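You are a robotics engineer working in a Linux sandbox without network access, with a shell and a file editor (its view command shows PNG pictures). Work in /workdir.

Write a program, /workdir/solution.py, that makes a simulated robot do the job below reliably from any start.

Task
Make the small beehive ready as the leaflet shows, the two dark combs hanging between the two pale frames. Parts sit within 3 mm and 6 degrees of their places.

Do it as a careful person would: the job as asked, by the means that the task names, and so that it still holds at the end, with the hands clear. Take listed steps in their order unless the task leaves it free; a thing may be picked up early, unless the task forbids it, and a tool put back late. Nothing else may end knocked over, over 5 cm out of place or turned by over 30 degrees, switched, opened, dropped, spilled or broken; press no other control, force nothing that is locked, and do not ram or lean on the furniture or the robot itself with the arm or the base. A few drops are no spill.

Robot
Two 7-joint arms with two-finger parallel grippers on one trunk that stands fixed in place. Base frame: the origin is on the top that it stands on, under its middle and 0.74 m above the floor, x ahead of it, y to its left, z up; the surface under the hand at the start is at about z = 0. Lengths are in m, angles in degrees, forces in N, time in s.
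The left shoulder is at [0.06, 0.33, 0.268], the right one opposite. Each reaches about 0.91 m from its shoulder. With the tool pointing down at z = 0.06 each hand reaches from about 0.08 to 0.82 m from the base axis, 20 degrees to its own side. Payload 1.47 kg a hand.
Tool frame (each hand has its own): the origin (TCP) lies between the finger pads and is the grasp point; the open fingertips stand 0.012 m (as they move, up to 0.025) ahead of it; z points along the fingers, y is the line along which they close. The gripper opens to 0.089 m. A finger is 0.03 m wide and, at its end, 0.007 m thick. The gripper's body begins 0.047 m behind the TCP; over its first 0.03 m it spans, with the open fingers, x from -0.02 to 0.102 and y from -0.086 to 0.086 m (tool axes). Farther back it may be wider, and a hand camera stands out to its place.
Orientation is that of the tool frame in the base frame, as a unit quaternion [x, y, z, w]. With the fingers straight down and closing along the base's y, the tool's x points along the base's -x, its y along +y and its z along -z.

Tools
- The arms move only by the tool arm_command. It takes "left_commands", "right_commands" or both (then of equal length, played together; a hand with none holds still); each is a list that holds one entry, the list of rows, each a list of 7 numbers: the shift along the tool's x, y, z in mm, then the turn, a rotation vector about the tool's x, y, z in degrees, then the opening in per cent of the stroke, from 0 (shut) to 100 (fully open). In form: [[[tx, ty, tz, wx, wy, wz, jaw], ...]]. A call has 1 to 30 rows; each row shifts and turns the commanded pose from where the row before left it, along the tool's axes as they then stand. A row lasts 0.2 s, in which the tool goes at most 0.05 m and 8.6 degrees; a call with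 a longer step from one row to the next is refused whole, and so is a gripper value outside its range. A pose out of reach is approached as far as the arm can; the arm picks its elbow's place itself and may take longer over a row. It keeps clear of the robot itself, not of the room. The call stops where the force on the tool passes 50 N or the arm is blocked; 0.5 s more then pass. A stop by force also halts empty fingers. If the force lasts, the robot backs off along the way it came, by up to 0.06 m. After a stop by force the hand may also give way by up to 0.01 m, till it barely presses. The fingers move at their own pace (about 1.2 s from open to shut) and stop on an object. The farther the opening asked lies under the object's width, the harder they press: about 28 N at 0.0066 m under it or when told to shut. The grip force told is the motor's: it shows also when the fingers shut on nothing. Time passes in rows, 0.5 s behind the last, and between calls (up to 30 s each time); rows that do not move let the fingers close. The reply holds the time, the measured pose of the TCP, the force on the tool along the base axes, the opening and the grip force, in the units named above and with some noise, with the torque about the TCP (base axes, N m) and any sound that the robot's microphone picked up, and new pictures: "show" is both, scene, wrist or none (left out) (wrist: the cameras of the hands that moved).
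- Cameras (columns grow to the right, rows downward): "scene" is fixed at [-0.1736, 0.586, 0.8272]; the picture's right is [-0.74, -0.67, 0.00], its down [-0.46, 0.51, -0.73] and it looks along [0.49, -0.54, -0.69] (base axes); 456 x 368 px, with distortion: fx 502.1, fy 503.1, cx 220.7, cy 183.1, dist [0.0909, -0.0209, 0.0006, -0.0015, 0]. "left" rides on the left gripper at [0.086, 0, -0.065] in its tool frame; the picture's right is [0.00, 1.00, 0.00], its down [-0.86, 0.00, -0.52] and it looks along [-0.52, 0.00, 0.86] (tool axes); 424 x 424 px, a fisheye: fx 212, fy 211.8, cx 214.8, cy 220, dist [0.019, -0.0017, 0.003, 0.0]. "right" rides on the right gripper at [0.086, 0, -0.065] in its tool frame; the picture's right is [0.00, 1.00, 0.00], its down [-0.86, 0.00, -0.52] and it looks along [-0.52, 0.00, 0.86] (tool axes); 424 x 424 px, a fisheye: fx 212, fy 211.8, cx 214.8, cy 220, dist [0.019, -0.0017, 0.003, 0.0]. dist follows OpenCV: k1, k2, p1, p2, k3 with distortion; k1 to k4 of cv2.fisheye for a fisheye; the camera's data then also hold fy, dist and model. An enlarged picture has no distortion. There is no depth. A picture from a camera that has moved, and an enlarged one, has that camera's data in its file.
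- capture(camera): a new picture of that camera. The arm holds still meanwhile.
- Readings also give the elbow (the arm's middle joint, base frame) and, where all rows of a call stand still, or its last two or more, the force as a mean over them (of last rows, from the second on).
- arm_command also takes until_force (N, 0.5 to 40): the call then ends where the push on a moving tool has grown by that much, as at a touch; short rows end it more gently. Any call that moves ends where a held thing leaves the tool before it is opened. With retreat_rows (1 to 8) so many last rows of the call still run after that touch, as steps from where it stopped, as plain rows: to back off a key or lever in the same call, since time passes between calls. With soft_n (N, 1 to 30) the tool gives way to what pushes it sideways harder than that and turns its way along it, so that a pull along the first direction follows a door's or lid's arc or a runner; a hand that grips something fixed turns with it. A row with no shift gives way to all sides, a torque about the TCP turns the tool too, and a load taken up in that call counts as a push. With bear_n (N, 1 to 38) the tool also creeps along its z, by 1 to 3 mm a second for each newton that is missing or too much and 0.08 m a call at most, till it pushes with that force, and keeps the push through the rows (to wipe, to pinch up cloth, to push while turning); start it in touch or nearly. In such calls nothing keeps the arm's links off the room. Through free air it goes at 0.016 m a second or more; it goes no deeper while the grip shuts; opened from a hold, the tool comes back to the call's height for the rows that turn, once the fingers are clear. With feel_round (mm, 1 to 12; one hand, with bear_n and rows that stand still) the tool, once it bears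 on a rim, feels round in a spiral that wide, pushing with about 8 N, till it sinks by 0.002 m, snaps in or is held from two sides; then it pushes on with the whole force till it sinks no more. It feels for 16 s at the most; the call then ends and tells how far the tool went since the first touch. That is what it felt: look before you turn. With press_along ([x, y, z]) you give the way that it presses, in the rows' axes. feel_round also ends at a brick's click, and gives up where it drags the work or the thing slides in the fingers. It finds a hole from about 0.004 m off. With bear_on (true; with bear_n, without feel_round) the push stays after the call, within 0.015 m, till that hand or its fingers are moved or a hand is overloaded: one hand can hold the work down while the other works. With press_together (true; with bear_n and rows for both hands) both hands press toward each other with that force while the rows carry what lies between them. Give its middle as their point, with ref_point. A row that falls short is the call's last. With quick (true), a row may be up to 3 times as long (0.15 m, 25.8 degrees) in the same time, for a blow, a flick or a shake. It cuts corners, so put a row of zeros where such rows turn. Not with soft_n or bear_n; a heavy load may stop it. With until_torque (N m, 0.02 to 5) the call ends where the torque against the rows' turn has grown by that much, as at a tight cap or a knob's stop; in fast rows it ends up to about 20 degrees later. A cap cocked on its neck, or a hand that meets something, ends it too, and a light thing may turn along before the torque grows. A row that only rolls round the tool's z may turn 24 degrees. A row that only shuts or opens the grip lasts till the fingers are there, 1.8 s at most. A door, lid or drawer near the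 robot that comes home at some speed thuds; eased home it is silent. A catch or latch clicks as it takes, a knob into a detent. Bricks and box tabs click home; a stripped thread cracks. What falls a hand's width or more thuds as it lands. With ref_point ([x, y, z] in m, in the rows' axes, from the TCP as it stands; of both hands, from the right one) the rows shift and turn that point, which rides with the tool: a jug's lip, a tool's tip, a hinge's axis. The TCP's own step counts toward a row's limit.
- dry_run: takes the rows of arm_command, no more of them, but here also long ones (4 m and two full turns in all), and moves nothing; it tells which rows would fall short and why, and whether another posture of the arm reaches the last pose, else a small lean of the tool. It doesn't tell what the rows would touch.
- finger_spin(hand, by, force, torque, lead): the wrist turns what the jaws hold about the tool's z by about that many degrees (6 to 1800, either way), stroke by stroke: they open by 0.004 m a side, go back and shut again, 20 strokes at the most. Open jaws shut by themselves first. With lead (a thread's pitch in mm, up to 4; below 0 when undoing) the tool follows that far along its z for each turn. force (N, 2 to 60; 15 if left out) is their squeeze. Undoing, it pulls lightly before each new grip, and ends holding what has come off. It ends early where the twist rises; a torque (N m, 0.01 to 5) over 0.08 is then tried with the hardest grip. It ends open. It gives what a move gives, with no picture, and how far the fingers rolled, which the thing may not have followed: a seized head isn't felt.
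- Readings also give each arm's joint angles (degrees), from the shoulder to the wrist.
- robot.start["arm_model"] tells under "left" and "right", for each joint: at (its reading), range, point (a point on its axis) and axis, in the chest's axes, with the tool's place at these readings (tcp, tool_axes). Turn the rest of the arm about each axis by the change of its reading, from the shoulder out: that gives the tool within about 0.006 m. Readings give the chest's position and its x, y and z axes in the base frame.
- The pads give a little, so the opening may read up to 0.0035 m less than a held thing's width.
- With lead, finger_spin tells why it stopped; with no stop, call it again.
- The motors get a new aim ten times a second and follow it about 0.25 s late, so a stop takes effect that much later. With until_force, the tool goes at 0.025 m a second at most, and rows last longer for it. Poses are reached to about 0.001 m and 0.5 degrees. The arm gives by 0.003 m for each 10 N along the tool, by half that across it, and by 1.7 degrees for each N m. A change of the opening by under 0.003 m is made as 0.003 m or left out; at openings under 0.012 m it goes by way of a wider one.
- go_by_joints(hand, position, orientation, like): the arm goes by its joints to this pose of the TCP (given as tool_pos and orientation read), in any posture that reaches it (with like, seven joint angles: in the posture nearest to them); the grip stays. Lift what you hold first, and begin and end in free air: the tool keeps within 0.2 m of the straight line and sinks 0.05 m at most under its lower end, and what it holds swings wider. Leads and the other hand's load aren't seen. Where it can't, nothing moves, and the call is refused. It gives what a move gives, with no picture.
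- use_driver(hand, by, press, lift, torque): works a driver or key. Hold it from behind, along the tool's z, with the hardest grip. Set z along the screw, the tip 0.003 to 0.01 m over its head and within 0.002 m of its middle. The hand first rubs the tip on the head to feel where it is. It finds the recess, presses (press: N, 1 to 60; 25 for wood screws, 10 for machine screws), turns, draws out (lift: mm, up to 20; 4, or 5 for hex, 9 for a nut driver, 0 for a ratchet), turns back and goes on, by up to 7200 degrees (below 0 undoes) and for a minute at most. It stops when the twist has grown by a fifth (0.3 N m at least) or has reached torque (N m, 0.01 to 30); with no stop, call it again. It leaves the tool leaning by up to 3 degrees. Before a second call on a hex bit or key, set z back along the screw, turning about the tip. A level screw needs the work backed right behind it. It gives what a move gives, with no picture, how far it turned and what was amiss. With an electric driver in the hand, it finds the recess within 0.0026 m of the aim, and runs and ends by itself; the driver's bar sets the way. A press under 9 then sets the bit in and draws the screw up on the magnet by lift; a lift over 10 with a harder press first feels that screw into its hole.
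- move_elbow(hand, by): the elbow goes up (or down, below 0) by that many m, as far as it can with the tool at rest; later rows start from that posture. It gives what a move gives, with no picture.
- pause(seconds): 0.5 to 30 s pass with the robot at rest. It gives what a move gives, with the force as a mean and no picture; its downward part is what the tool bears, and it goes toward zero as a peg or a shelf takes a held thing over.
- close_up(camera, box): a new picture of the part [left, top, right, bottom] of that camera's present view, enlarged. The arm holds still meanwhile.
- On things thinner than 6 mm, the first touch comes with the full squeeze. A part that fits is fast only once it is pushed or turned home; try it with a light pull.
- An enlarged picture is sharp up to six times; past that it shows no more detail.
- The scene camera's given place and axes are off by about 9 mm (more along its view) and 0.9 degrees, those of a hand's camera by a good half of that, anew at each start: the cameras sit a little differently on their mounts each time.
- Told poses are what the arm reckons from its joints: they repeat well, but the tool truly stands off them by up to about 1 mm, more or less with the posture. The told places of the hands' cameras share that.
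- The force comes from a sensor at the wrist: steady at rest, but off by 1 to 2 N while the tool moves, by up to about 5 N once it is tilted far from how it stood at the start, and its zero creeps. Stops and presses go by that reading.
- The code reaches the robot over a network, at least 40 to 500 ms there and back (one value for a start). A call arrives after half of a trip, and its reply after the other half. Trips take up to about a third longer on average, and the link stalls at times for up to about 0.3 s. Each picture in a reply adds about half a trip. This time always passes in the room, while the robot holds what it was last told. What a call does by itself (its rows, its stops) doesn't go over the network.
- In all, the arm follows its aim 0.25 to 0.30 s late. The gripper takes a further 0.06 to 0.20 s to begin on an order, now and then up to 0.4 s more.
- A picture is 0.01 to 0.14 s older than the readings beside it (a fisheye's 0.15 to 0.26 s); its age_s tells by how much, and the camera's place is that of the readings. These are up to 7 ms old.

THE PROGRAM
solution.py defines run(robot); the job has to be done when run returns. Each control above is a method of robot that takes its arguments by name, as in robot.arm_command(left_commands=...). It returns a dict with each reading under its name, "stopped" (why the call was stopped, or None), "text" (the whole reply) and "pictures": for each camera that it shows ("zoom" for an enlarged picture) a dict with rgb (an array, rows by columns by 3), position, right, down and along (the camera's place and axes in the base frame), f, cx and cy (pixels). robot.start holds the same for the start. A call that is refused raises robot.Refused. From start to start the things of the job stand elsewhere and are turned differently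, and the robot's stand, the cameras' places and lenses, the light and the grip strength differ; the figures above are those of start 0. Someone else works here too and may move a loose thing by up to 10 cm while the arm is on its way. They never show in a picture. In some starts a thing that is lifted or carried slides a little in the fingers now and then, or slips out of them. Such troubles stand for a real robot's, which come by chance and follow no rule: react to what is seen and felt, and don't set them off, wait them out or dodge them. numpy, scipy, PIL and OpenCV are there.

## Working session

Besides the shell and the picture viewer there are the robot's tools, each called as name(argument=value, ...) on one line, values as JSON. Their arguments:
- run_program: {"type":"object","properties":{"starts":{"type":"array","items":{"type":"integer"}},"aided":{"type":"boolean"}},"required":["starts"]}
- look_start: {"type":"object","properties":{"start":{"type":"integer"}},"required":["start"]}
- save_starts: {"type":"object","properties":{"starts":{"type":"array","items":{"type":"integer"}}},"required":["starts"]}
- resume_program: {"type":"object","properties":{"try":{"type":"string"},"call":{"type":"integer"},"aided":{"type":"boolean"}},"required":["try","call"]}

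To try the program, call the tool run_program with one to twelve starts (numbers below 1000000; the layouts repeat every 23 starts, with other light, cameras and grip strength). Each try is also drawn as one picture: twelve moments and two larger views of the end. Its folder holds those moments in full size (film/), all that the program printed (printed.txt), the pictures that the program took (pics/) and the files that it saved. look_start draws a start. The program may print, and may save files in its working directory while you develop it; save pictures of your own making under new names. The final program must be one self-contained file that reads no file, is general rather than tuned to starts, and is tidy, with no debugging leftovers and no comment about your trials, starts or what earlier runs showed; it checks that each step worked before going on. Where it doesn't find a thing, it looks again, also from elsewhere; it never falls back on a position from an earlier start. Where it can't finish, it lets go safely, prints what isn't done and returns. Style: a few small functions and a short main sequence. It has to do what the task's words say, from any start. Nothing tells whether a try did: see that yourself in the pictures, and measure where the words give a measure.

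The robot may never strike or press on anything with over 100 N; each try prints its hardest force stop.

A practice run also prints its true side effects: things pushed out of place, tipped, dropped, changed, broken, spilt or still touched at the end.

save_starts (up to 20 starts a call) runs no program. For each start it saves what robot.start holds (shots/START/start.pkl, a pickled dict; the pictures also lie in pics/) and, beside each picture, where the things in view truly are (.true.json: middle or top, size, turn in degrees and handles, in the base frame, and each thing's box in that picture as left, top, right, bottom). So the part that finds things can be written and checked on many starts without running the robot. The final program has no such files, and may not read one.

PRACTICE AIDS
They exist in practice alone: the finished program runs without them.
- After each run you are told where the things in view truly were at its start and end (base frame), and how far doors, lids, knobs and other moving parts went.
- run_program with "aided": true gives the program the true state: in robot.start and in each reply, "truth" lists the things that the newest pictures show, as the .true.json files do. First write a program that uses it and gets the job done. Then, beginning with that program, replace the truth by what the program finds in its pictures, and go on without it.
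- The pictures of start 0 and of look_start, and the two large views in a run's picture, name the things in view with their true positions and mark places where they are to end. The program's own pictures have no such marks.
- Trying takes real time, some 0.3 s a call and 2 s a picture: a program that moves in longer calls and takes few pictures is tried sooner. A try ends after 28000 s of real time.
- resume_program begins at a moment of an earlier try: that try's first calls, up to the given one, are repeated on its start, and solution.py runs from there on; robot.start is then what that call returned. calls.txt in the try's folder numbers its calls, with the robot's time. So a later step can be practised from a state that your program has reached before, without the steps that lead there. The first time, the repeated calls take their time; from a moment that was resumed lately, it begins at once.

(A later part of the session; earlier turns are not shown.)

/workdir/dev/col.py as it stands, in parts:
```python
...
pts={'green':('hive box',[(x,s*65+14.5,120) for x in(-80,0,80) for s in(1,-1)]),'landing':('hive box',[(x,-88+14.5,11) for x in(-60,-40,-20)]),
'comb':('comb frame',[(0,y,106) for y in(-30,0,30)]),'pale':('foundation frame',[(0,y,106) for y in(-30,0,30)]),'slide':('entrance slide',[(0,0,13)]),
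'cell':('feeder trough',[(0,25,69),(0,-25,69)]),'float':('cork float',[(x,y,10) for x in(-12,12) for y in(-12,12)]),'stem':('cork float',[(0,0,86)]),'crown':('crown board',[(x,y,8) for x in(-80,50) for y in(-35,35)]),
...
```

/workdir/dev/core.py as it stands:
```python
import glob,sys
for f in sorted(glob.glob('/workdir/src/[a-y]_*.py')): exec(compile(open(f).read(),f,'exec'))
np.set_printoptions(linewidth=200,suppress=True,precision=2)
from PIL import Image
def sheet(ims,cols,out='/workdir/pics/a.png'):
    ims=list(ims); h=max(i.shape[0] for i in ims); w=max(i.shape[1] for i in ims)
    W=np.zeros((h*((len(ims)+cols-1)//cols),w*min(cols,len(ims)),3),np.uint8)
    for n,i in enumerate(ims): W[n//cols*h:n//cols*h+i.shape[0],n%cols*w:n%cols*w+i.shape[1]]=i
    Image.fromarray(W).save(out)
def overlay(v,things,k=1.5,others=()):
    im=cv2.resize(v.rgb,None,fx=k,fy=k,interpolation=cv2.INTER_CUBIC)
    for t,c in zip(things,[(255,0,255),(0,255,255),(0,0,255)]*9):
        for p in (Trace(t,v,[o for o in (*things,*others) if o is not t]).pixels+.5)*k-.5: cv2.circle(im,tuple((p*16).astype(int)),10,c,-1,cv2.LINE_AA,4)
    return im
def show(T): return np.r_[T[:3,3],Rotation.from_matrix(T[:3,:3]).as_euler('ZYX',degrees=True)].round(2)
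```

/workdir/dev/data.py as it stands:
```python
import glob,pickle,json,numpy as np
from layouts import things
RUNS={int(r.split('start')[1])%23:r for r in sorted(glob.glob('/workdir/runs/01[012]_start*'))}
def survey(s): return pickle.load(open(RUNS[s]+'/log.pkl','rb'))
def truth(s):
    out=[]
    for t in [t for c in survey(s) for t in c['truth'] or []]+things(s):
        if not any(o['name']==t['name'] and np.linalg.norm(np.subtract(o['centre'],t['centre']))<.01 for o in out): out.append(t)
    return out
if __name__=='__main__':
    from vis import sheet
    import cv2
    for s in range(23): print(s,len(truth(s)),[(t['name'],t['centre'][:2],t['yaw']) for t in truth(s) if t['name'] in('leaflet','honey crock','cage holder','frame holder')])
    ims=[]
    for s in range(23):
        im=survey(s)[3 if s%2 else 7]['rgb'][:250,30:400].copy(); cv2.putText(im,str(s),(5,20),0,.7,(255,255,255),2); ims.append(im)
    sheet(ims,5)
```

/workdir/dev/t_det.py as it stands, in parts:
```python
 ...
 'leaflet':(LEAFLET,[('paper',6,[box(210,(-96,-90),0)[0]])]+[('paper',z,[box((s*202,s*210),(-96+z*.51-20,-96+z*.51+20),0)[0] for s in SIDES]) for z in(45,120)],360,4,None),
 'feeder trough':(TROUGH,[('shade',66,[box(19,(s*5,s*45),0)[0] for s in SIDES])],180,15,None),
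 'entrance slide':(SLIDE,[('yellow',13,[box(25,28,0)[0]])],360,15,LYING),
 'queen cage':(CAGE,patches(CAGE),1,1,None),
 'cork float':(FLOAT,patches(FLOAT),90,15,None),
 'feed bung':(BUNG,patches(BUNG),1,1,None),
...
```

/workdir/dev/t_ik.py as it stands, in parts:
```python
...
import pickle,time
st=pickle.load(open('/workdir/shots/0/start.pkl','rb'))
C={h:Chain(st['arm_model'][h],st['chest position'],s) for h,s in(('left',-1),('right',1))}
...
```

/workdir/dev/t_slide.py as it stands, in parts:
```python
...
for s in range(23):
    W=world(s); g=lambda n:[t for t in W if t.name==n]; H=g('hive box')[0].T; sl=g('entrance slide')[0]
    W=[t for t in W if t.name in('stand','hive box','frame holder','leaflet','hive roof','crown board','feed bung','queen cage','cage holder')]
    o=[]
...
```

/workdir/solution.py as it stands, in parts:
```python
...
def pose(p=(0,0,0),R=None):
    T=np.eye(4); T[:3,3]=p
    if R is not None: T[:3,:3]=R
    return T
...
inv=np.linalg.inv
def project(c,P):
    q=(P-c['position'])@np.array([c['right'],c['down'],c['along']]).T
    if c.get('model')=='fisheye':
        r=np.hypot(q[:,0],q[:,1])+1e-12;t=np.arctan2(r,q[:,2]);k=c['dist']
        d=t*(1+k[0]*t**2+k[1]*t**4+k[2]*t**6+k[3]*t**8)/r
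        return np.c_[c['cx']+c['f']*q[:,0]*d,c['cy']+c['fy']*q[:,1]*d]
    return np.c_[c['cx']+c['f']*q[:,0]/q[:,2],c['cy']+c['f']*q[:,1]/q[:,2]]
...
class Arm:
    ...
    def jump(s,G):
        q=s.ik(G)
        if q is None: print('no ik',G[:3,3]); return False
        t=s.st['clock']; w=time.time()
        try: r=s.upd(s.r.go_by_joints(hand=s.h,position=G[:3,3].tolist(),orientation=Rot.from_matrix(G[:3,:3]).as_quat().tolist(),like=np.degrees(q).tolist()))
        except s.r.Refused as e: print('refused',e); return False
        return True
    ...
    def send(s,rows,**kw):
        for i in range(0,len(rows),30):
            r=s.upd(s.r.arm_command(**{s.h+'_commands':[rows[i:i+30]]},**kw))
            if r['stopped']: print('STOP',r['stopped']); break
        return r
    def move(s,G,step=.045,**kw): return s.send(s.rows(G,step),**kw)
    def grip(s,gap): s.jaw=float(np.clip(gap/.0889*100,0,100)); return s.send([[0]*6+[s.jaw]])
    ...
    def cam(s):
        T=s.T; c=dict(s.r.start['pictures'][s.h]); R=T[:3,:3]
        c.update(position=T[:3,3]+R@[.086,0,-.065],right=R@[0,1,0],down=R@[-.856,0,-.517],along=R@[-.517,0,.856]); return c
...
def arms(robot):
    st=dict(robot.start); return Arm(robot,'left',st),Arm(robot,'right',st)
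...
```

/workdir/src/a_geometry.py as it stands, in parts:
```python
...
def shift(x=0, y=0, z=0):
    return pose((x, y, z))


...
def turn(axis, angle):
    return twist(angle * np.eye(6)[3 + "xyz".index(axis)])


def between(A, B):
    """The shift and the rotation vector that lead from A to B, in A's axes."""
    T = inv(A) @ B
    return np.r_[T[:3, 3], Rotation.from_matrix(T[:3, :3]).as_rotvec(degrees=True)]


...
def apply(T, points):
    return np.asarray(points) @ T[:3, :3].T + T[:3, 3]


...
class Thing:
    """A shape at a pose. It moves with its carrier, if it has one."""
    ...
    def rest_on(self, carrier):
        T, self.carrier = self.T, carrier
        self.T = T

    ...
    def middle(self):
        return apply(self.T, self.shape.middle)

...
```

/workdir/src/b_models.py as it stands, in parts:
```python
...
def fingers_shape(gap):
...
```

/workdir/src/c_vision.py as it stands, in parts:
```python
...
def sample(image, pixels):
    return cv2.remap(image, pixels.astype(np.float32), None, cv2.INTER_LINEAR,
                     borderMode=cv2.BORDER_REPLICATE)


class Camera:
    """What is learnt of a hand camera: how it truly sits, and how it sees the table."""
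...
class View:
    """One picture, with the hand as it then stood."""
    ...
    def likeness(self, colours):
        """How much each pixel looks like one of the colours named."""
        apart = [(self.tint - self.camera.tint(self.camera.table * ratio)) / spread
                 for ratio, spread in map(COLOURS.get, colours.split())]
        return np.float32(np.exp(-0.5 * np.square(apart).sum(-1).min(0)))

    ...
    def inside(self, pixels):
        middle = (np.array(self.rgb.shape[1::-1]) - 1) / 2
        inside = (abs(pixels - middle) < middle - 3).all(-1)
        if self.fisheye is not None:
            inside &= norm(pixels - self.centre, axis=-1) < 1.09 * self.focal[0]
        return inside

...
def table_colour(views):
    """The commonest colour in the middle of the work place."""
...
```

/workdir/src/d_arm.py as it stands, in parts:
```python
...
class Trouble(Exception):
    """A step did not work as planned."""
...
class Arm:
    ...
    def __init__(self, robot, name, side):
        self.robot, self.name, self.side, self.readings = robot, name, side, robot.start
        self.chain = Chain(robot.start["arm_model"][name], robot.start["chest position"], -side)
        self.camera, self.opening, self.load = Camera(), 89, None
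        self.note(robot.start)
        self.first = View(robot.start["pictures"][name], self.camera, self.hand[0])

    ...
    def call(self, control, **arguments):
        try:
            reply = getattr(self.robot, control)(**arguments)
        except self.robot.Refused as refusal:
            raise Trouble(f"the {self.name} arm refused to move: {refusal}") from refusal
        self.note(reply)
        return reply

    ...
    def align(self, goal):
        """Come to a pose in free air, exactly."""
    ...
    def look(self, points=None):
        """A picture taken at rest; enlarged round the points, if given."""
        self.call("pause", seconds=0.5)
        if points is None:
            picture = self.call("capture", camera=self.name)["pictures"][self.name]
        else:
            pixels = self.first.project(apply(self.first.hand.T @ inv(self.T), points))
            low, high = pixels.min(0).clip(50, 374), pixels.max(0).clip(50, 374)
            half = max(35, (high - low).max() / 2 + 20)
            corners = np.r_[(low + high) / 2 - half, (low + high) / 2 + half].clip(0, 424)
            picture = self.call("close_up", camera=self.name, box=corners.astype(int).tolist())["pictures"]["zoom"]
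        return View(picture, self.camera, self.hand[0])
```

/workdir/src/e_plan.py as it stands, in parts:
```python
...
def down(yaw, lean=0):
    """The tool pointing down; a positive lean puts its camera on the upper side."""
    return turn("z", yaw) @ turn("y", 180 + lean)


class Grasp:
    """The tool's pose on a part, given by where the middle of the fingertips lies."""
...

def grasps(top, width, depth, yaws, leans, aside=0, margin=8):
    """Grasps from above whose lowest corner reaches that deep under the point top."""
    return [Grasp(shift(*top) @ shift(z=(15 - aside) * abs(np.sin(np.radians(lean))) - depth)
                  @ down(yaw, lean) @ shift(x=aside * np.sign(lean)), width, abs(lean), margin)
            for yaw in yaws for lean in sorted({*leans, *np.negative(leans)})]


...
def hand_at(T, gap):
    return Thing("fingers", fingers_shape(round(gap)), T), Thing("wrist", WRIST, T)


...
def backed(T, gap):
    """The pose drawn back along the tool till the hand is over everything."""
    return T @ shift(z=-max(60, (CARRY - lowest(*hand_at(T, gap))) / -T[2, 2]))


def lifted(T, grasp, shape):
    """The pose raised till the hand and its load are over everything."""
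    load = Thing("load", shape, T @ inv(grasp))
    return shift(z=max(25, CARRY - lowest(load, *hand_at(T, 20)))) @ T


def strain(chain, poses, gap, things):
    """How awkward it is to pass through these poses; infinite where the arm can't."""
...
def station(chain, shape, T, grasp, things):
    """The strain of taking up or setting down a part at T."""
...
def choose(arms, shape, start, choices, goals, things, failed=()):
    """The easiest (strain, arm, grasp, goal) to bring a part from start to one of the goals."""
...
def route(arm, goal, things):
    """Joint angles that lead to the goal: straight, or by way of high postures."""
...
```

```bash
cd /workdir; cat >> src/e_plan.py <<'EOF'


ALL_ROUND = range(0, 360, 30)
GRASPS = {
    EXCLUDER: grasps((0, 0, 98), 5, 17, (90, 270), (0, 12, 24)),
    TROUGH: grasps((0, 0, 97), 4.8, 20, (0, 180), (0, 12, 24)),
    FLOAT: grasps((0, 0, 90), 12, 16, (0, 90, 180, 270), (0, 12, 24), aside=5),
    COMB: grasps((0, 0, 88), 20, 7.5, (90, 270), (0, 10), margin=5),
    FOUNDATION: grasps((0, 0, 88), 18, 7.5, (90, 270), (0, 10), margin=5),
    CROWN: grasps((18, 0, 23), 14, 13, (90, 270), (0, 12, 24)),
    BUNG: grasps((0, 0, 20), 36, 12.5, ALL_ROUND, (0, 12, 24, 32), aside=7),
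    CAGE: grasps((0, 0, 54), 24, 14, ALL_ROUND, (0, 12, 24, 32), aside=7),
    ROOF: grasps((0, 0, 57), 19, 17, (0, 180), (0, 12, 24)),
    SLIDE: [Grasp(shift(0, -21, 44) @ turn("x", lean) @ down(yaw), 14.6, abs(lean - 10) + (yaw == 270) * 40)
            for lean in (0, 10, 20, 30) for yaw in (90, 270)],
}
SIDE_EDGES = [grasp for y in (-8, -18)
              for grasp in grasps((0, y, 15), 50, 12, (90, 270), (0, 12, 24, 36), margin=10, T=inv(SLIDE.rest))]


def meeting(giver, edges, taker, knob, things):
    """The easiest (strain, pose of the slide) at which one hand can take it from the other."""
    up, across = (way / norm(way) for way in (-(edges.T + knob.T)[:3, 2], giver.side * (knob.T - edges.T)[:3, 2]))
    upright = pose(axes=[np.cross(across, up), across, up]) @ shift(0, 9, -48)
    best = np.inf, None
    for x, yaw, tilt in product((380, 320), (0, -30, 30), (0, -20, 20)):
        T = shift(x, 0, 270) @ turn("z", yaw) @ turn("x", tilt) @ upright
        cost = 0
        for arm, own, other in ((giver, edges, knob), (taker, knob, edges)):
            if cost < best[0]:
                cost += strain(arm.chain, (T @ own.T, T @ own.T @ shift(z=-80)), own.gap,
                               [*things, *hand_at(T @ other.T, other.width)])
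        if cost < best[0]:
            best = cost, T
    return best


def choose_handover(arms, start, goal, things):
    """The easiest (strain, giver, its grasp, taker, its grasp, meeting) to turn the slide upright."""
    best = np.inf, None, None, None, None, None
    for giver, taker in permutations(arms):
        offers = [sorted([(cost, grasp) for grasp in choices
                          for cost in [grasp.cost + station(arm.chain, SLIDE, T, grasp, things)] if cost < np.inf],
                         key=lambda offer: offer[0])
                  for arm, T, choices in ((giver, start, SIDE_EDGES), (taker, goal, GRASPS[SLIDE]))]
        for (first, edges), (second, knob) in product(offers[0][:8], offers[1][:3]):
            if first + second + 15 < best[0]:
                cost, T = meeting(giver, edges, taker, knob, things)
                if first + second + cost < best[0]:
                    best = first + second + cost, giver, edges, taker, knob, T
    return best
EOF
python3 - <<'EOF'
p='/workdir/src/e_plan.py'; s=open(p).read()
s=s.replace("def grasps(top, width, depth, yaws, leans, aside=0, margin=8):","def grasps(top, width, depth, yaws, leans, aside=0, margin=8, T=np.eye(4)):")
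s=s.replace("return [Grasp(shift(*top) @ shift(z=(15","return [Grasp(T @ shift(*top) @ shift(z=(15")
open(p,'w').write(s)
EOF
cat > src/f_job.py <<'EOF'

# ---------------------------------------------------------------- the job

LOOKOUTS = (150, 620), (330, 580), (380, 320), (400, 50), (160, 80)     # the first is the rest place
NUDGES = (0, 0), (0.7, 0), (-0.7, 0), (0, 0.7), (0, -0.7)


class Part(Thing):
    """A thing with its place on a base. Entry is how far above it the way gets narrow."""

    def __init__(self, name, shape, base, place, entry):
        super().__init__(name, shape)
        self.base, self.entry = base, entry
        self.places = [shift(*place) @ turn("z", yaw) for yaw in range(0, 360, max(30, shape.period))]


class Bench:
    """The two arms and all that stands on the table."""

    def __init__(self, robot):
        self.arms = Arm(robot, "left", 1), Arm(robot, "right", -1)
        self.hive = hive = Thing("hive", HIVE)
        self.holder, self.leaflet = Thing("frame holder", HOLDER), Thing("leaflet", LEAFLET)
        self.cage_stand = Thing("cage stand", CAGE_STAND)
        self.excluder = Part("queen excluder", EXCLUDER, hive, (48, 0, 12), 89)
        self.trough = Part("feeder trough", TROUGH, hive, (81.5, 0, 12), 98)
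        self.floats = [Part("float", FLOAT, self.trough, (0, 25 * s, 2.3), 68) for s in SIDES]
        self.frames = [Part("comb" if shape is COMB else "pale frame", shape, hive, (x, 0, 22.5), 12)
                       for shape, x in zip((FOUNDATION, COMB, COMB, FOUNDATION), FRAME_PLACES)]
        self.slide = Part("entrance slide", SLIDE, hive, (-40, -68.8, 11.5), 38)
        self.crown = Part("crown board", CROWN, hive, (0, 0, 112), 8)
        self.bung = Part("feed bung", BUNG, self.crown, (81.5, 0, 2.5), 6)
        self.cage = Part("queen cage", CAGE, self.crown, (-31, 0, -30), 38)
        self.roof = Part("roof", ROOF, hive, (0, 0, 106), 15)
        self.parts = [self.excluder, self.trough, *self.floats, *self.frames, self.slide,
                      self.crown, self.bung, self.cage, self.roof]
        self.things = [Thing("stand", STAND, np.eye(4)), hive, self.holder, self.leaflet, self.cage_stand, *self.parts]

    def others(self, *left_out):
        return [thing for thing in self.things if thing.local is not None and thing not in left_out]

    def partner(self, arm):
        return self.arms[arm is self.arms[0]]

    def travel(self, arm, goal):
        other = self.partner(arm)
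        for angles in route(arm, goal, [*self.others(arm.load), *other.hand]):
            arm.jump(angles)

    def look_out(self, arm, x, y):
        goal = shift(x, y * arm.side, 400) @ down(180)
        if norm(between(arm.T, goal)) > 5:
            self.travel(arm, goal)

    def park(self, arm):
        self.look_out(arm, *LOOKOUTS[0])

    def survey(self):
        """Views of the whole table."""
        views = []
        for arm in self.arms:
            self.park(self.partner(arm))
            for place in LOOKOUTS:
                self.look_out(arm, *place)
                views.append(arm.look())
            arm.camera.table = table_colour(views[-len(LOOKOUTS):])
        return views

    def calibrate(self, arm, views):
        """Learn how the camera sits, from views of the hive taken from three sides."""
        self.park(self.partner(arm))
        bearing = np.degrees(np.arctan2(*(self.hive.middle - arm.chain.shoulder)[1::-1]))
        own = [view for view in views if view.camera is arm.camera]
        for yaw, height in ((80, 270), (180, 210), (280, 270)):
            goal = shift(*self.hive.middle[:2], height) @ down(bearing + yaw) @ shift(x=-20)
            if strain(arm.chain, [goal], arm.gap, self.others()) < np.inf:
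                self.travel(arm, goal)
                own.append(arm.look(self.hive.points))
        self.hive.T = shift(z=-self.hive.T[2, 3]) @ self.hive.T
        for searches in (2, 0):
            fit(self.hive, own, (4, 4, 0, 0, 0, 1), self.others(), searches=searches, camera=arm.camera)

    def find_frames(self, views):
        """Find the holder, and by their colour which of its frames are the combs."""
        full = Thing("full holder", FULL_HOLDER)
        find(full, views, self.others())
        self.holder.T = full.T
        darkness = {}
        for x in HOLDER_PLACES:
            bar = apply(full.T, [[(x, y, 106) for y in range(-40, 41, 10)]])
            darkness[x] = sum((sample(view.likeness("comb") - view.likeness("pale"), at) * view.inside(at)).sum()
                              for view in views for at in [view.project(bar)])
        slots = sorted(darkness, key=darkness.get)
        for frame, x in zip(self.frames, (slots[0], slots[2], slots[3], slots[1])):
            frame.local, frame.carrier = shift(x, 0, 18), self.holder
        self.excluder.local, self.excluder.carrier = shift(-67.5, 0, 12), self.holder

    def find_all(self):
        for arm in self.arms:
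            arm.move(shift(z=max(0, 400 - arm.T[2, 3])) @ arm.T, 40)
        views = self.survey()
        find(self.hive, views, self.others())
        find(self.leaflet, views, self.others(), range(-116, -63, 4))
        for arm in self.arms[::-1]:
            self.calibrate(arm, views)
        self.find_frames(views)
        for thing in (self.roof, self.crown, self.trough, self.slide, self.cage, *self.floats, self.bung, self.cage_stand):
            find(thing, views, self.others())

    def recognise(self, thing, views, spread, axes=None, searches=2):
        hands = [part for arm in self.arms if arm.camera is not views[-1].camera for part in arm.hand]
        return fit(thing, views, spread, [*self.others(), *hands], axes, searches)

    def take(self, arm, part, grasp):
        """Come over the part, look twice on the way to it, and grip it."""
        tilt = 2 if part.shape is SLIDE else 0.5
        arm.grip(grasp.gap)
        self.travel(arm, backed(part.T @ grasp.T, grasp.gap))
        views = [arm.look(part.points)]
        self.recognise(part, views, (4, 4, 2, tilt, tilt, 4))
        arm.align(part.T @ grasp.T @ shift(z=-45))
        views.append(arm.look(part.points))
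        self.recognise(part, views[1:], (2, 2, 2, tilt, tilt, 2))
        self.recognise(part, views, (1, 1, 2, tilt, tilt, 1), searches=0)
        arm.align(part.T @ grasp.T @ shift(z=-24))
        if not arm.move(part.T @ grasp.T, 3, until_force=4):
            raise Trouble("the fingers met something")
        arm.grip(0)
        if not -4.5 < arm.gap - grasp.width < 1.5:
            raise Trouble("the grip missed")
        part.rest_on(arm)
        arm.load = part

    def lift(self, arm):
        goal = lifted(arm.T, arm.load.local, arm.load.shape)
        if not (arm.move(shift(z=24) @ arm.T, 4) and arm.move(goal, 12)):
            raise Trouble("it did not come up")

    def let_go(self, arm, grasp):
        arm.load = None
        arm.grip(grasp.gap)
        arm.move(arm.T @ shift(z=-24), 6)
        arm.move(backed(arm.T, arm.gap))

    def put(self, arm, grasp, place):
        """Bring the load over its place, look at both, and ease it home."""
        part = arm.load
        off_wall = -7 * (part.shape is SLIDE)

        def above(x, y, z):
            return part.base.T @ shift(x, y, z) @ place @ inv(part.local)

        self.travel(arm, lifted(above(0, off_wall, 0), part.local, part.shape))
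        for y, z in ((off_wall, part.entry + 12), (0, part.entry + 4)):
            view = arm.look(np.r_[part.points, apply(part.base.T @ place, part.shape.points)])
            self.recognise(part, [view], (2, 0.7, 2, 0.7, 2, 1.5), arm.T @ shift(z=15))
            self.recognise(self.hive, [view], (2, 2, 0.7, 0, 0, 1))
            if part.base is not self.hive:
                self.recognise(part.base, [view], (0.5, 0.5, 0.5, 0, 0, 0.5), searches=0)
            arm.align(above(0, y, (inv(part.base.T @ place) @ part.T)[2, 3]))
            if not arm.move(above(0, y, z), 5, until_force=5):
                raise Trouble("it met something")
        for x, y in NUDGES:
            arm.align(above(x, y, part.entry + 3))
            for z, step, force in ((max(3, part.entry - 5), 1.5, 3), (3, 5, 5), (-1.5, 0.8, 3)):
                if not arm.move(above(x, y, z), step, until_force=force):
                    break
            if (inv(part.base.T @ place) @ part.T)[2, 3] < 1.5:
                break
        else:
            raise Trouble("it would not go in")
        part.rest_on(part.base)
        self.let_go(arm, grasp)
        self.recognise(part, [arm.look(part.points)], (1, 1, 1, 1, 1, 1))

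    def install(self, part):
        goals = [part.base.T @ place for place in part.places]
        if part is self.slide:
            cost, giver, edges, arm, grasp, T = choose_handover(self.arms, part.T, goals[0], self.others(part))
            goal = goals[0]
            if giver is None:
                raise Trouble("no arm can reach it")
            self.park(arm)
            self.take(giver, part, edges)
            self.lift(giver)
            self.travel(giver, T @ edges.T)
            self.take(arm, part, grasp)
            self.let_go(giver, edges)
            self.park(giver)
        else:
            cost, arm, grasp, goal = choose(self.arms, part.shape, part.T, GRASPS[part.shape], goals, self.others(part))
            if arm is None:
                raise Trouble("no arm can reach it")
            self.park(self.partner(arm))
            self.take(arm, part, grasp)
            self.lift(arm)
        self.put(arm, grasp, inv(part.base.T) @ goal)


def run(robot):
    bench = Bench(robot)
    bench.find_all()
    for part in bench.parts:
        bench.install(part)
    for arm in bench.arms:
        bench.park(arm)
EOF
cat > dev/debug_tail.py <<'EOF'


# ================================================================ development logging
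import pickle, time, traceback, sys
np.set_printoptions(linewidth=200, suppress=True, precision=1)
_L = dict(views=[], fits=[], lines=[]); _S = dict(clock=0, bench=None, truth=None, depth=0)
def _show(T): return np.r_[T[:3, 3], Rotation.from_matrix(T[:3, :3]).as_euler('ZYX', degrees=True)].round(1)
def _say(*a): _L['lines'].append('%6.1f ' % _S['clock'] + ' '.join(map(str, a)))
_call = Arm.call
def _call2(self, control, **kw):
    r = _call(self, control, **kw); _S['clock'] = r['clock']
    if r.get('truth'): _S['truth'] = r['truth']
    if control in ('arm_command', 'go_by_joints'):
        rows = kw.get(self.name + '_commands', [[]])[0]
        sound = [l for l in r['text'].split('\n') if 'sound' in l.lower() or 'heard' in l.lower()]
        _say('   ', self.name[0], control[:2], len(rows), kw.get('until_force', ''), _show(self.T), 'gap %.1f' % self.gap, 'F', np.array(r[self.name + '_contact_force']),
             np.degrees(self.angles).round().astype(int) if control[0] == 'g' else '', 'STOP ' + r['stopped'] if r['stopped'] else '', *sound)
    return r
Arm.call = _call2
_vinit = View.__init__
def _vinit2(self, picture, camera, hand):
    _vinit(self, picture, camera, hand); self.n = len(_L['views'])
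    p = dict(picture); p['rgb'] = cv2.imencode('.png', np.ascontiguousarray(p['rgb']))[1]
    arm = next((a for a in (_S['bench'].arms if _S['bench'] else []) if a.camera is camera), None)
    _L['views'].append(dict(picture=p, T=hand.T, gap=arm.gap if arm else 89, arm=arm and arm.name, clock=_S['clock'], truth=_S['truth']))
View.__init__ = _vinit2
_names = {id(v): k for k, v in list(globals().items()) if isinstance(v, Shape)}
_fit = fit
def fit(thing, views, spread, others=(), axes=None, searches=2, camera=None):
    T0 = thing.T; m0 = [v.camera.mount for v in views]
    q = _fit(thing, views, spread, others, axes, searches, camera)
    if not _S['depth']:
        A = shift(*apply(T0, thing.shape.middle)) if axes is None else axes
        _say('fit#%d' % len(_L['fits']), thing.name, [v.n for v in views], 'share %.2f' % q, 'd', between(A, thing.T @ inv(T0) @ A), 'at', _show(thing.T),
             between(np.eye(4), camera.mount).round(2) if camera else '')
        _L['fits'].append(dict(name=thing.name, shape=_names[id(thing.shape)], T0=T0, T=thing.T, views=[v.n for v in views], spread=spread, axes=axes, searches=searches, share=q, m0=m0,
            mounts=[v.camera.mount for v in views], tables=[v.camera.table for v in views], others=[(o.name, _names.get(id(o.shape)), o.T) for o in others if o is not thing]))
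    return q
_find = find
def find(thing, views, *a, **k):
    _S['depth'] += 1; t = time.process_time()
    try: q = _find(thing, views, *a, **k)
    finally: _S['depth'] -= 1
    _say('find', thing.name, 'share %.2f' % q, None if thing.local is None else _show(thing.T), '%.1fs' % (time.process_time() - t)); return q
_tinit = Trouble.__init__
def _tinit2(self, *a): _tinit(self, *a); _say('TROUBLE', *a); print('%.0f' % _S['clock'], _S.get('part'), 'trouble:', *a)
Trouble.__init__ = _tinit2
_binit = Bench.__init__
def _binit2(self, robot):
    _binit(self, robot); _S['bench'] = self
    if ONLY: self.parts = [p for p in self.parts if p.name.split()[-1] in ONLY]
Bench.__init__ = _binit2
_install = Bench.install
def _install2(self, part):
    _S['part'] = part.name; _say('=====', part.name, None if part.local is None else _show(part.T))
    try: _install(self, part)
    except Trouble:
        if part is self.slide and not any(a.load for a in self.arms) and SKIP: return
        raise
    e = min((between(p, inv(part.base.T) @ part.T) for p in part.places), key=lambda e: abs(e[5])); _say('done', part.name, e)
Bench.install = _install2
_run = run
def run(robot):
    try: _run(robot)
    except Exception as e:
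        _say(traceback.format_exc()); print('ENDED', repr(e), traceback.format_exc().split('\n')[-5:-2] if not isinstance(e, Trouble) else '')
    finally:
        pickle.dump(_L, open('log.pkl', 'wb')); open('log.txt', 'w').write('\n'.join(_L['lines']) + '\n')
EOF
cat > dev/build.py <<'EOF'
import glob,sys
s=''.join(open(f).read()+('\n' if i<9 else '') for i,f in enumerate(sorted(glob.glob('/workdir/src/[a-y]_*.py')))).rstrip('\n')+'\n'
if 'final' not in sys.argv:
    s+=open('/workdir/dev/debug_tail.py').read()+'ONLY = %r\nSKIP = %r\n'%([a for a in sys.argv[1:] if a!='skip'],'skip' in sys.argv)
open('/workdir/solution.py','w').write(s); compile(s,'solution.py','exec'); print(len(s.split('\n')),'lines')
EOF
cat > dev/logs.py <<'EOF'
from core import *
import pickle,os
def rundir(r,s): return glob.glob('/workdir/runs/%03d_start%d'%(int(r),int(s)))[0]
def load(r,s): return pickle.load(open(rundir(r,s)+'/log.pkl','rb'))
def mkview(L,n,mount,table,cam=None):
    v=L['views'][n]; p=dict(v['picture']); p['rgb']=cv2.imdecode(p['rgb'],1)
    if cam is None: cam=Camera(); cam.mount,cam.table=mount,table
    return View(p,cam,hand_at(v['T'],v['gap'])[0])
def mkfit(L,i):
    f=L['fits'][i]; V=[mkview(L,n,m,t) for n,m,t in zip(f['views'],f['mounts'],f['tables'])]
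    return Thing(f['name'],globals()[f['shape']],f['T']),V,[Thing(n,globals()[s] if s else fingers_shape(50),T) for n,s,T in f['others']],f
if __name__=='__main__':
    L=load(*sys.argv[1:3]); ims=[]; k=float(os.environ.get('K',1))
    for a in sys.argv[3:]:
        if a[0]=='v': ims.append(cv2.resize(mkview(L,int(a[1:]),np.eye(4),None).rgb,None,fx=k,fy=k,interpolation=cv2.INTER_CUBIC)); continue
        fs=[mkfit(L,int(i)) for i in a.split('+')]
        ims.append(overlay(fs[0][1][-1],[f[0] for f in fs],k,[o for o in fs[0][2] if o.name not in [f[0].name for f in fs]]))
    sheet(ims,int(os.environ.get('C',3)))
EOF
cat > dev/t_plan.py <<'EOF'
from core import *
from data import truth
import pickle,time,sys
st=pickle.load(open('/workdir/shots/0/start.pkl','rb'))
class R: start=st
SH={'hive box':'hive','frame holder':'holder','hive roof':'roof','crown board':'crown','leaflet':'leaflet','feeder trough':'trough','entrance slide':'slide','queen cage':'cage','feed bung':'bung','cage holder':'cage_stand','queen excluder':'excluder'}
def bench(s):
    B=Bench(R); L={'cork float':list(B.floats),'comb frame':B.frames[1:3],'foundation frame':B.frames[::3]}
    for t in truth(s):
        th=getattr(B,SH[t['name']]) if t['name'] in SH else L[t['name']].pop() if t['name'] in L else None
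        if th: th.T=shift(t['centre'][0]*1000,t['centre'][1]*1000,max(0,t['foot_top_z'][0])*1000)@turn('z',t['yaw'])@(shift(0,14.5) if th is B.hive else th.shape.rest)
    return B
def upto(B,last):
    for p in B.parts[:B.parts.index(last)]: p.T=p.base.T@p.places[0]
if __name__=='__main__':
  for s in map(int,sys.argv[1:] or range(23)):
    B=bench(s); upto(B,B.slide); t0=time.time()
    c,g,e,a,k,T=choose_handover(B.arms,B.slide.T,B.hive.T@B.slide.places[0],B.others(B.slide))
    print(s,round(c,1) ,*((g.name,SIDE_EDGES.index(e),e.cost,GRASPS[SLIDE].index(k),show(T)) if g else ()),round(time.time()-t0,1),flush=True)
EOF
cd dev; export OMP_NUM_THREADS=1; python3 t_plan.py; python3 build.py skip
```

```text
0 42.6 left 10 0 2 [380.    42.76 246.41   0.     0.    50.5 ] 0.7
1 50.2 left 4 12 2 [320.    22.26 226.53   0.     0.    16.5 ] 1.5
2 30.5 right 10 0 2 [380.   -42.76 246.41 180.     0.    50.5 ] 1.3
3 56.4 right 10 0 0 [380.   -35.2  236.15 180.     0.    35.5 ] 0.9
4 62.4 left 8 24 0 [380.    41.47 244.21   0.     0.    47.5 ] 0.5
5 30.5 left 10 0 2 [380.    42.76 246.41   0.     0.    50.5 ] 0.7
6 inf 0.3
7 inf 0.3
8 42.3 left 10 0 2 [380.    42.76 246.41   0.     0.    50.5 ] 1.2
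9 33.8 right 10 0 2 [380.   -42.76 246.41 180.     0.    50.5 ] 1.4
10 30.5 left 10 0 2 [380.    42.76 246.41   0.     0.    50.5 ] 1.0
11 37.2 left 10 0 2 [380.    42.76 246.41   0.     0.    50.5 ] 0.7
12 39.3 left 10 0 2 [380.    42.76 246.41   0.     0.    50.5 ] 1.2
13 30.5 left 10 0 2 [380.    42.76 246.41   0.     0.    50.5 ] 1.1
14 43.8 left 10 0 2 [380.    42.76 246.41   0.     0.    50.5 ] 1.0
15 85.9 right 10 0 0 [380.   -35.2  236.15 180.     0.    35.5 ] 0.5
16 43.3 left 8 24 2 [380.    26.68 229.1    0.     0.    22.5 ] 0.8
17 inf 0.4
18 55.1 right 10 0 0 [380.   -35.2  236.15 180.     0.    35.5 ] 1.0
19 34.8 left 3 0 4 [365.61  24.93 230.55  30.     0.    25.5 ] 0.8
20 inf 0.6
21 inf 0.4
22 inf 0.5
1070 lines
```

run_program(starts=[0,2,5,10], aided=true)

```text
start 0: the program ran to its end; ended at 11 s after 6 calls; force stops 0; side effects: none; picture: runs/013_start0/film.png
truly, at the start (base frame, m): hive box middle [0.341, -0.004, 0.06], turned -13.0 degrees; foundation frame middle [0.259, 0.253, 0.062], turned -96.0 degrees; comb frame middle [0.268, 0.332, 0.062], turned -96.0 degrees; comb frame middle [0.255, 0.213, 0.062], turned -96.0 degrees; foundation frame middle [0.263, 0.293, 0.062], turned -96.0 degrees; queen excluder middle [0.273, 0.38, 0.061], turned -96.0 degrees; entrance slide middle [0.29, 0.474, 0.005], turned -15.0 degrees; feeder trough middle [0.617, 0.343, 0.049], turned 99.0 degrees; cork float middle [0.119, 0.028, 0.045], turned -89.0 degrees; cork float middle [0.479, 0.329, 0.045], turned -179.0 degrees; crown board middle [0.269, -0.279, 0.012], turned -87.0 degrees; queen cage middle [0.177, -0.502, 0.027], turned -133.0 degrees; feed bung middle [0.381, -0.572, 0.01], turned 16.0 degrees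; hive roof middle [0.508, -0.269, 0.029], turned 176.0 degrees; frame holder middle [0.265, 0.313, 0.051], turned -96.0 degrees; leaflet middle [0.637, 0.069, 0.133], turned -81.0 degrees
truly, at the end (base frame, m): hive box middle [0.341, -0.004, 0.06], turned -13.0 degrees; foundation frame middle [0.259, 0.253, 0.062], turned -96.0 degrees; comb frame middle [0.268, 0.332, 0.062], turned -96.0 degrees; comb frame middle [0.255, 0.213, 0.062], turned -96.0 degrees; foundation frame middle [0.263, 0.293, 0.062], turned -96.0 degrees; queen excluder middle [0.273, 0.38, 0.061], turned -96.0 degrees; entrance slide middle [0.29, 0.474, 0.005], turned -15.0 degrees; feeder trough middle [0.617, 0.343, 0.049], turned 99.0 degrees; cork float middle [0.119, 0.028, 0.045], turned -89.0 degrees; cork float middle [0.479, 0.329, 0.045], turned -179.0 degrees; crown board middle [0.269, -0.279, 0.012], turned -87.0 degrees; queen cage middle [0.177, -0.502, 0.027], turned -133.0 degrees; feed bung middle [0.381, -0.572, 0.01], turned 16.0 degrees; hive roof middle [0.508, -0.269, 0.029], turned 176.0 degrees; cage holder middle [0.282, -0.445, 0.025], turned -90.0 degrees
ENDED KeyError('left_tool_pos') ['  File "solution.py", line 559, in <genexpr>', '    position, orientation, gap, angles = (reply[f"{self.name}_{reading}"] for reading in (', '                                          ~~~~~^^^^^^^^^^^^^^^^^^^^^^^^^^']

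start 2: the program ran to its end; ended at 11 s after 6 calls; force stops 0; side effects: none; picture: runs/013_start2/film.png
truly, at the start (base frame, m): hive box middle [0.322, -0.231, 0.06], turned 165.0 degrees; foundation frame middle [0.216, 0.007, 0.062], turned -93.0 degrees; comb frame middle [0.22, 0.087, 0.062], turned -93.0 degrees; comb frame middle [0.214, -0.033, 0.062], turned -93.0 degrees; foundation frame middle [0.218, 0.047, 0.062], turned -93.0 degrees; queen excluder middle [0.222, 0.135, 0.061], turned -93.0 degrees; entrance slide middle [0.441, 0.139, 0.005], turned 64.0 degrees; feeder trough middle [0.421, 0.021, 0.049], turned -159.0 degrees; cork float middle [0.524, 0.146, 0.045], turned -60.0 degrees; cork float middle [0.3, 0.274, 0.045], turned 153.0 degrees; crown board middle [0.12, -0.53, 0.012], turned -19.0 degrees; queen cage middle [0.291, -0.841, 0.027], turned -139.0 degrees; feed bung middle [0.08, -0.672, 0.01], turned -73.0 degrees; hive roof middle [0.432, -0.654, 0.029], turned -112.0 degrees; cage holder middle [0.232, -0.695, 0.025], turned -90.0 degrees; leaflet middle [0.596, -0.22, 0.133], turned -94.0 degrees
truly, at the end (base frame, m): hive box middle [0.322, -0.231, 0.06], turned 165.0 degrees; foundation frame middle [0.216, 0.007, 0.062], turned -93.0 degrees; comb frame middle [0.22, 0.087, 0.062], turned -93.0 degrees; comb frame middle [0.214, -0.033, 0.062], turned -93.0 degrees; foundation frame middle [0.218, 0.047, 0.062], turned -93.0 degrees; queen excluder middle [0.222, 0.135, 0.061], turned -93.0 degrees; entrance slide middle [0.441, 0.139, 0.005], turned 64.0 degrees; feeder trough middle [0.421, 0.021, 0.049], turned -159.0 degrees; cork float middle [0.524, 0.146, 0.045], turned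 -60.0 degrees; cork float middle [0.3, 0.274, 0.045], turned 153.0 degrees; crown board middle [0.12, -0.53, 0.012], turned -19.0 degrees; queen cage middle [0.291, -0.841, 0.027], turned -139.0 degrees; feed bung middle [0.08, -0.672, 0.01], turned -73.0 degrees; hive roof middle [0.432, -0.654, 0.029], turned -112.0 degrees; cage holder middle [0.232, -0.695, 0.025], turned -90.0 degrees
ENDED KeyError('left_tool_pos') ['  File "solution.py", line 559, in <genexpr>', '    position, orientation, gap, angles = (reply[f"{self.name}_{reading}"] for reading in (', '                                          ~~~~~^^^^^^^^^^^^^^^^^^^^^^^^^^']

start 5: the program ran to its end; ended at 10 s after 6 calls; force stops 0; side effects: none; picture: runs/013_start5/film.png
truly, at the start (base frame, m): hive box middle [0.349, -0.192, 0.06], turned 91.0 degrees; foundation frame middle [0.294, 0.038, 0.062], turned -86.0 degrees; comb frame middle [0.288, 0.118, 0.062], turned -86.0 degrees; comb frame middle [0.297, -0.001, 0.062], turned -86.0 degrees; foundation frame middle [0.291, 0.078, 0.062], turned -86.0 degrees; queen excluder middle [0.284, 0.166, 0.061], turned -86.0 degrees; entrance slide middle [0.489, 0.157, 0.005], turned -71.0 degrees; feeder trough middle [0.415, 0.001, 0.049], turned -9.0 degrees; cork float middle [0.104, -0.042, 0.045], turned 49.0 degrees; cork float middle [0.382, 0.313, 0.045], turned -97.0 degrees; crown board middle [0.273, -0.48, 0.012], turned -88.0 degrees; queen cage middle [0.32, -0.682, 0.035], turned 169.0 degrees; feed bung middle [0.151, -0.472, 0.01], turned 8.0 degrees; hive roof middle [0.448, -0.58, 0.029], turned -88.0 degrees; frame holder middle [0.289, 0.098, 0.051], turned -86.0 degrees; leaflet middle [0.615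, -0.161, 0.133], turned -78.0 degrees
truly, at the end (base frame, m): hive box middle [0.349, -0.192, 0.06], turned 91.0 degrees; foundation frame middle [0.294, 0.038, 0.062], turned -86.0 degrees; comb frame middle [0.288, 0.118, 0.062], turned -86.0 degrees; comb frame middle [0.297, -0.001, 0.062], turned -86.0 degrees; foundation frame middle [0.291, 0.078, 0.062], turned -86.0 degrees; queen excluder middle [0.284, 0.166, 0.061], turned -86.0 degrees; entrance slide middle [0.489, 0.157, 0.005], turned -71.0 degrees; feeder trough middle [0.415, 0.001, 0.049], turned -9.0 degrees; cork float middle [0.104, -0.042, 0.045], turned 49.0 degrees; cork float middle [0.382, 0.313, 0.045], turned -97.0 degrees; crown board middle [0.273, -0.48, 0.012], turned -88.0 degrees; queen cage middle [0.32, -0.682, 0.035], turned 169.0 degrees; feed bung middle [0.151, -0.472, 0.01], turned 8.0 degrees; hive roof middle [0.448, -0.58, 0.029], turned -88.0 degrees; cage holder middle [0.268, -0.673, 0.025], turned -82.0 degrees
ENDED KeyError('left_tool_pos') ['  File "solution.py", line 559, in <genexpr>', '    position, orientation, gap, angles = (reply[f"{self.name}_{reading}"] for reading in (', '                                          ~~~~~^^^^^^^^^^^^^^^^^^^^^^^^^^']

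start 10: the program ran to its end; ended at 9 s after 6 calls; force stops 0; side effects: none; picture: runs/013_start10/film.png
truly, at the start (base frame, m): hive box middle [0.345, -0.215, 0.06], turned -170.0 degrees; foundation frame middle [0.213, 0.004, 0.062], turned -74.0 degrees; comb frame middle [0.191, 0.081, 0.062], turned -74.0 degrees; comb frame middle [0.224, -0.035, 0.062], turned -74.0 degrees; foundation frame middle [0.202, 0.042, 0.062], turned -74.0 degrees; queen excluder middle [0.178, 0.127, 0.061], turned -74.0 degrees; entrance slide middle [0.464, 0.229, 0.005], turned -141.0 degrees; feeder trough middle [0.46, 0.022, 0.049], turned -176.0 degrees; cork float middle [0.475, -0.071, 0.045], turned 99.0 degrees; cork float middle [0.175, 0.281, 0.045], turned 47.0 degrees; crown board middle [0.275, -0.49, 0.012], turned -90.0 degrees; queen cage middle [0.242, -0.67, 0.027], turned -75.0 degrees; feed bung middle [0.11, -0.518, 0.01], turned 7.0 degrees; hive roof middle [0.447, -0.528, 0.029], turned -86.0 degrees; leaflet middle [0.689, -0.191, 0.133], turned -90.0 degrees; frame holder middle [0.197, 0.061, 0.051], turned -74.0 degrees
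truly, at the end (base frame, m): hive box middle [0.345, -0.215, 0.06], turned -170.0 degrees; foundation frame middle [0.213, 0.004, 0.062], turned -74.0 degrees; comb frame middle [0.191, 0.081, 0.062], turned -74.0 degrees; comb frame middle [0.224, -0.035, 0.062], turned -74.0 degrees; foundation frame middle [0.202, 0.042, 0.062], turned -74.0 degrees; queen excluder middle [0.178, 0.127, 0.061], turned -74.0 degrees; entrance slide middle [0.464, 0.229, 0.005], turned -141.0 degrees; feeder trough middle [0.46, 0.022, 0.049], turned -176.0 degrees; cork float middle [0.475, -0.071, 0.045], turned 99.0 degrees; cork float middle [0.175, 0.281, 0.045], turned 47.0 degrees; crown board middle [0.275, -0.49, 0.012], turned -90.0 degrees; queen cage middle [0.242, -0.67, 0.027], turned -75.0 degrees; feed bung middle [0.11, -0.518, 0.01], turned 7.0 degrees; hive roof middle [0.447, -0.528, 0.029], turned -86.0 degrees; cage holder middle [0.282, -0.645, 0.025], turned -90.0 degrees
ENDED KeyError('left_tool_pos') ['  File "solution.py", line 559, in <genexpr>', '    position, orientation, gap, angles = (reply[f"{self.name}_{reading}"] for reading in (', '                                          ~~~~~^^^^^^^^^^^^^^^^^^^^^^^^^^']
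```

```bash
cd /workdir; python3 - <<'EOF'
p='src/d_arm.py'; s=open(p).read()
s=s.replace("self.robot, self.name, self.side, self.readings = robot, name, side, robot.start","self.robot, self.name, self.side = robot, name, side")
s=s.replace('''self.call("capture", camera=self.name)''','''self.robot.capture(camera=self.name)''')
s=s.replace('''self.call("close_up", camera=self.name, box''','''self.robot.close_up(camera=self.name, box''')
open(p,'w').write(s)
p='dev/debug_tail.py'; s=open(p).read()
s=s.replace('''def run(robot):
    try: _run(robot)''','''class _Spy:
    def __init__(s, robot): s.r = robot
    def __getattr__(s, k):
        f = getattr(s.r, k)
        if k not in ('capture', 'close_up'): return f
        def g(**kw):
            r = f(**kw); _S['truth'] = r.get('truth'); return r
        return g
def run(robot):
    try: _run(_Spy(robot))''')
open(p,'w').write(s)
EOF
cd dev; python3 build.py skip
```

```text
1078 lines
```

run_program(starts=[0,5], aided=true)

```text
start 0: the program ran to its end; ended at 145 s after 110 calls; force stops 0; side effects: hive excluder is still touched; picture: runs/014_start0/film.png
truly, at the start (base frame, m): hive box middle [0.341, -0.004, 0.06], turned -13.0 degrees; foundation frame middle [0.259, 0.253, 0.062], turned -96.0 degrees; comb frame middle [0.268, 0.332, 0.062], turned -96.0 degrees; comb frame middle [0.255, 0.213, 0.062], turned -96.0 degrees; foundation frame middle [0.263, 0.293, 0.062], turned -96.0 degrees; queen excluder middle [0.273, 0.38, 0.061], turned -96.0 degrees; entrance slide middle [0.29, 0.474, 0.005], turned -15.0 degrees; feeder trough middle [0.617, 0.343, 0.049], turned 99.0 degrees; cork float middle [0.119, 0.028, 0.045], turned -89.0 degrees; cork float middle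 [0.479, 0.329, 0.045], turned -179.0 degrees; crown board middle [0.269, -0.279, 0.012], turned -87.0 degrees; queen cage middle [0.177, -0.502, 0.027], turned -133.0 degrees; feed bung middle [0.381, -0.572, 0.01], turned 16.0 degrees; hive roof middle [0.508, -0.269, 0.029], turned 176.0 degrees; frame holder middle [0.265, 0.313, 0.051], turned -96.0 degrees; leaflet middle [0.637, 0.069, 0.133], turned -81.0 degrees
truly, at the end (base frame, m): hive box middle [0.341, -0.004, 0.06], turned -13.0 degrees; foundation frame middle [0.259, 0.253, 0.062], turned -96.0 degrees; comb frame middle [0.268, 0.332, 0.062], turned -96.0 degrees; comb frame middle [0.255, 0.213, 0.062], turned -96.0 degrees; foundation frame middle [0.263, 0.293, 0.062], turned -96.0 degrees; queen excluder middle [0.392, 0.001, 0.155], turned -13.0 degrees; entrance slide middle [0.29, 0.474, 0.005], turned -15.0 degrees; feeder trough middle [0.617, 0.343, 0.049], turned 99.0 degrees; cork float middle [0.119, 0.028, 0.045], turned -89.0 degrees; cork float middle [0.479, 0.329, 0.045], turned -179.0 degrees; crown board middle [0.269, -0.279, 0.012], turned -87.0 degrees; queen cage middle [0.177, -0.502, 0.027], turned -133.0 degrees; feed bung middle [0.381, -0.572, 0.01], turned 16.0 degrees; hive roof middle [0.508, -0.269, 0.029], turned 176.0 degrees; leaflet middle [0.637, 0.069, 0.133], turned -81.0 degrees; frame holder middle [0.265, 0.313, 0.051], turned -96.0 degrees
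145 queen excluder trouble: it would not go in
ENDED Trouble('it would not go in')

start 5: the program ran to its end; ended at 178 s after 118 calls; force stops 0; side effects: hive excluder is still touched; picture: runs/014_start5/film.png
truly, at the start (base frame, m): hive box middle [0.349, -0.192, 0.06], turned 91.0 degrees; foundation frame middle [0.294, 0.038, 0.062], turned -86.0 degrees; comb frame middle [0.288, 0.118, 0.062], turned -86.0 degrees; comb frame middle [0.297, -0.001, 0.062], turned -86.0 degrees; foundation frame middle [0.291, 0.078, 0.062], turned -86.0 degrees; queen excluder middle [0.284, 0.166, 0.061], turned -86.0 degrees; entrance slide middle [0.489, 0.157, 0.005], turned -71.0 degrees; feeder trough middle [0.415, 0.001, 0.049], turned -9.0 degrees; cork float middle [0.104, -0.042, 0.045], turned 49.0 degrees; cork float middle [0.382, 0.313, 0.045], turned -97.0 degrees; crown board middle [0.273, -0.48, 0.012], turned -88.0 degrees; queen cage middle [0.32, -0.682, 0.035], turned 169.0 degrees; feed bung middle [0.151, -0.472, 0.01], turned 8.0 degrees; hive roof middle [0.448, -0.58, 0.029], turned -88.0 degrees; frame holder middle [0.289, 0.098, 0.051], turned -86.0 degrees; leaflet middle [0.615, -0.161, 0.133], turned -78.0 degrees
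truly, at the end (base frame, m): hive box middle [0.35, -0.192, 0.06], turned 90.0 degrees; foundation frame middle [0.294, 0.038, 0.062], turned -86.0 degrees; comb frame middle [0.288, 0.118, 0.062], turned -86.0 degrees; comb frame middle [0.297, -0.001, 0.062], turned -86.0 degrees; foundation frame middle [0.291, 0.078, 0.062], turned -86.0 degrees; queen excluder middle [0.336, -0.145, 0.062], turned 90.0 degrees; entrance slide middle [0.489, 0.157, 0.005], turned -71.0 degrees; feeder trough middle [0.415, 0.001, 0.049], turned -9.0 degrees; cork float middle [0.104, -0.042, 0.045], turned 49.0 degrees; cork float middle [0.382, 0.313, 0.045], turned -97.0 degrees; crown board middle [0.273, -0.48, 0.012], turned -88.0 degrees; feed bung middle [0.151, -0.472, 0.01], turned 8.0 degrees; hive roof middle [0.448, -0.58, 0.029], turned -88.0 degrees; frame holder middle [0.289, 0.098, 0.051], turned -86.0 degrees; leaflet middle [0.615, -0.161, 0.133], turned -78.0 degrees
178 queen excluder trouble: it would not go in
ENDED Trouble('it would not go in')
```

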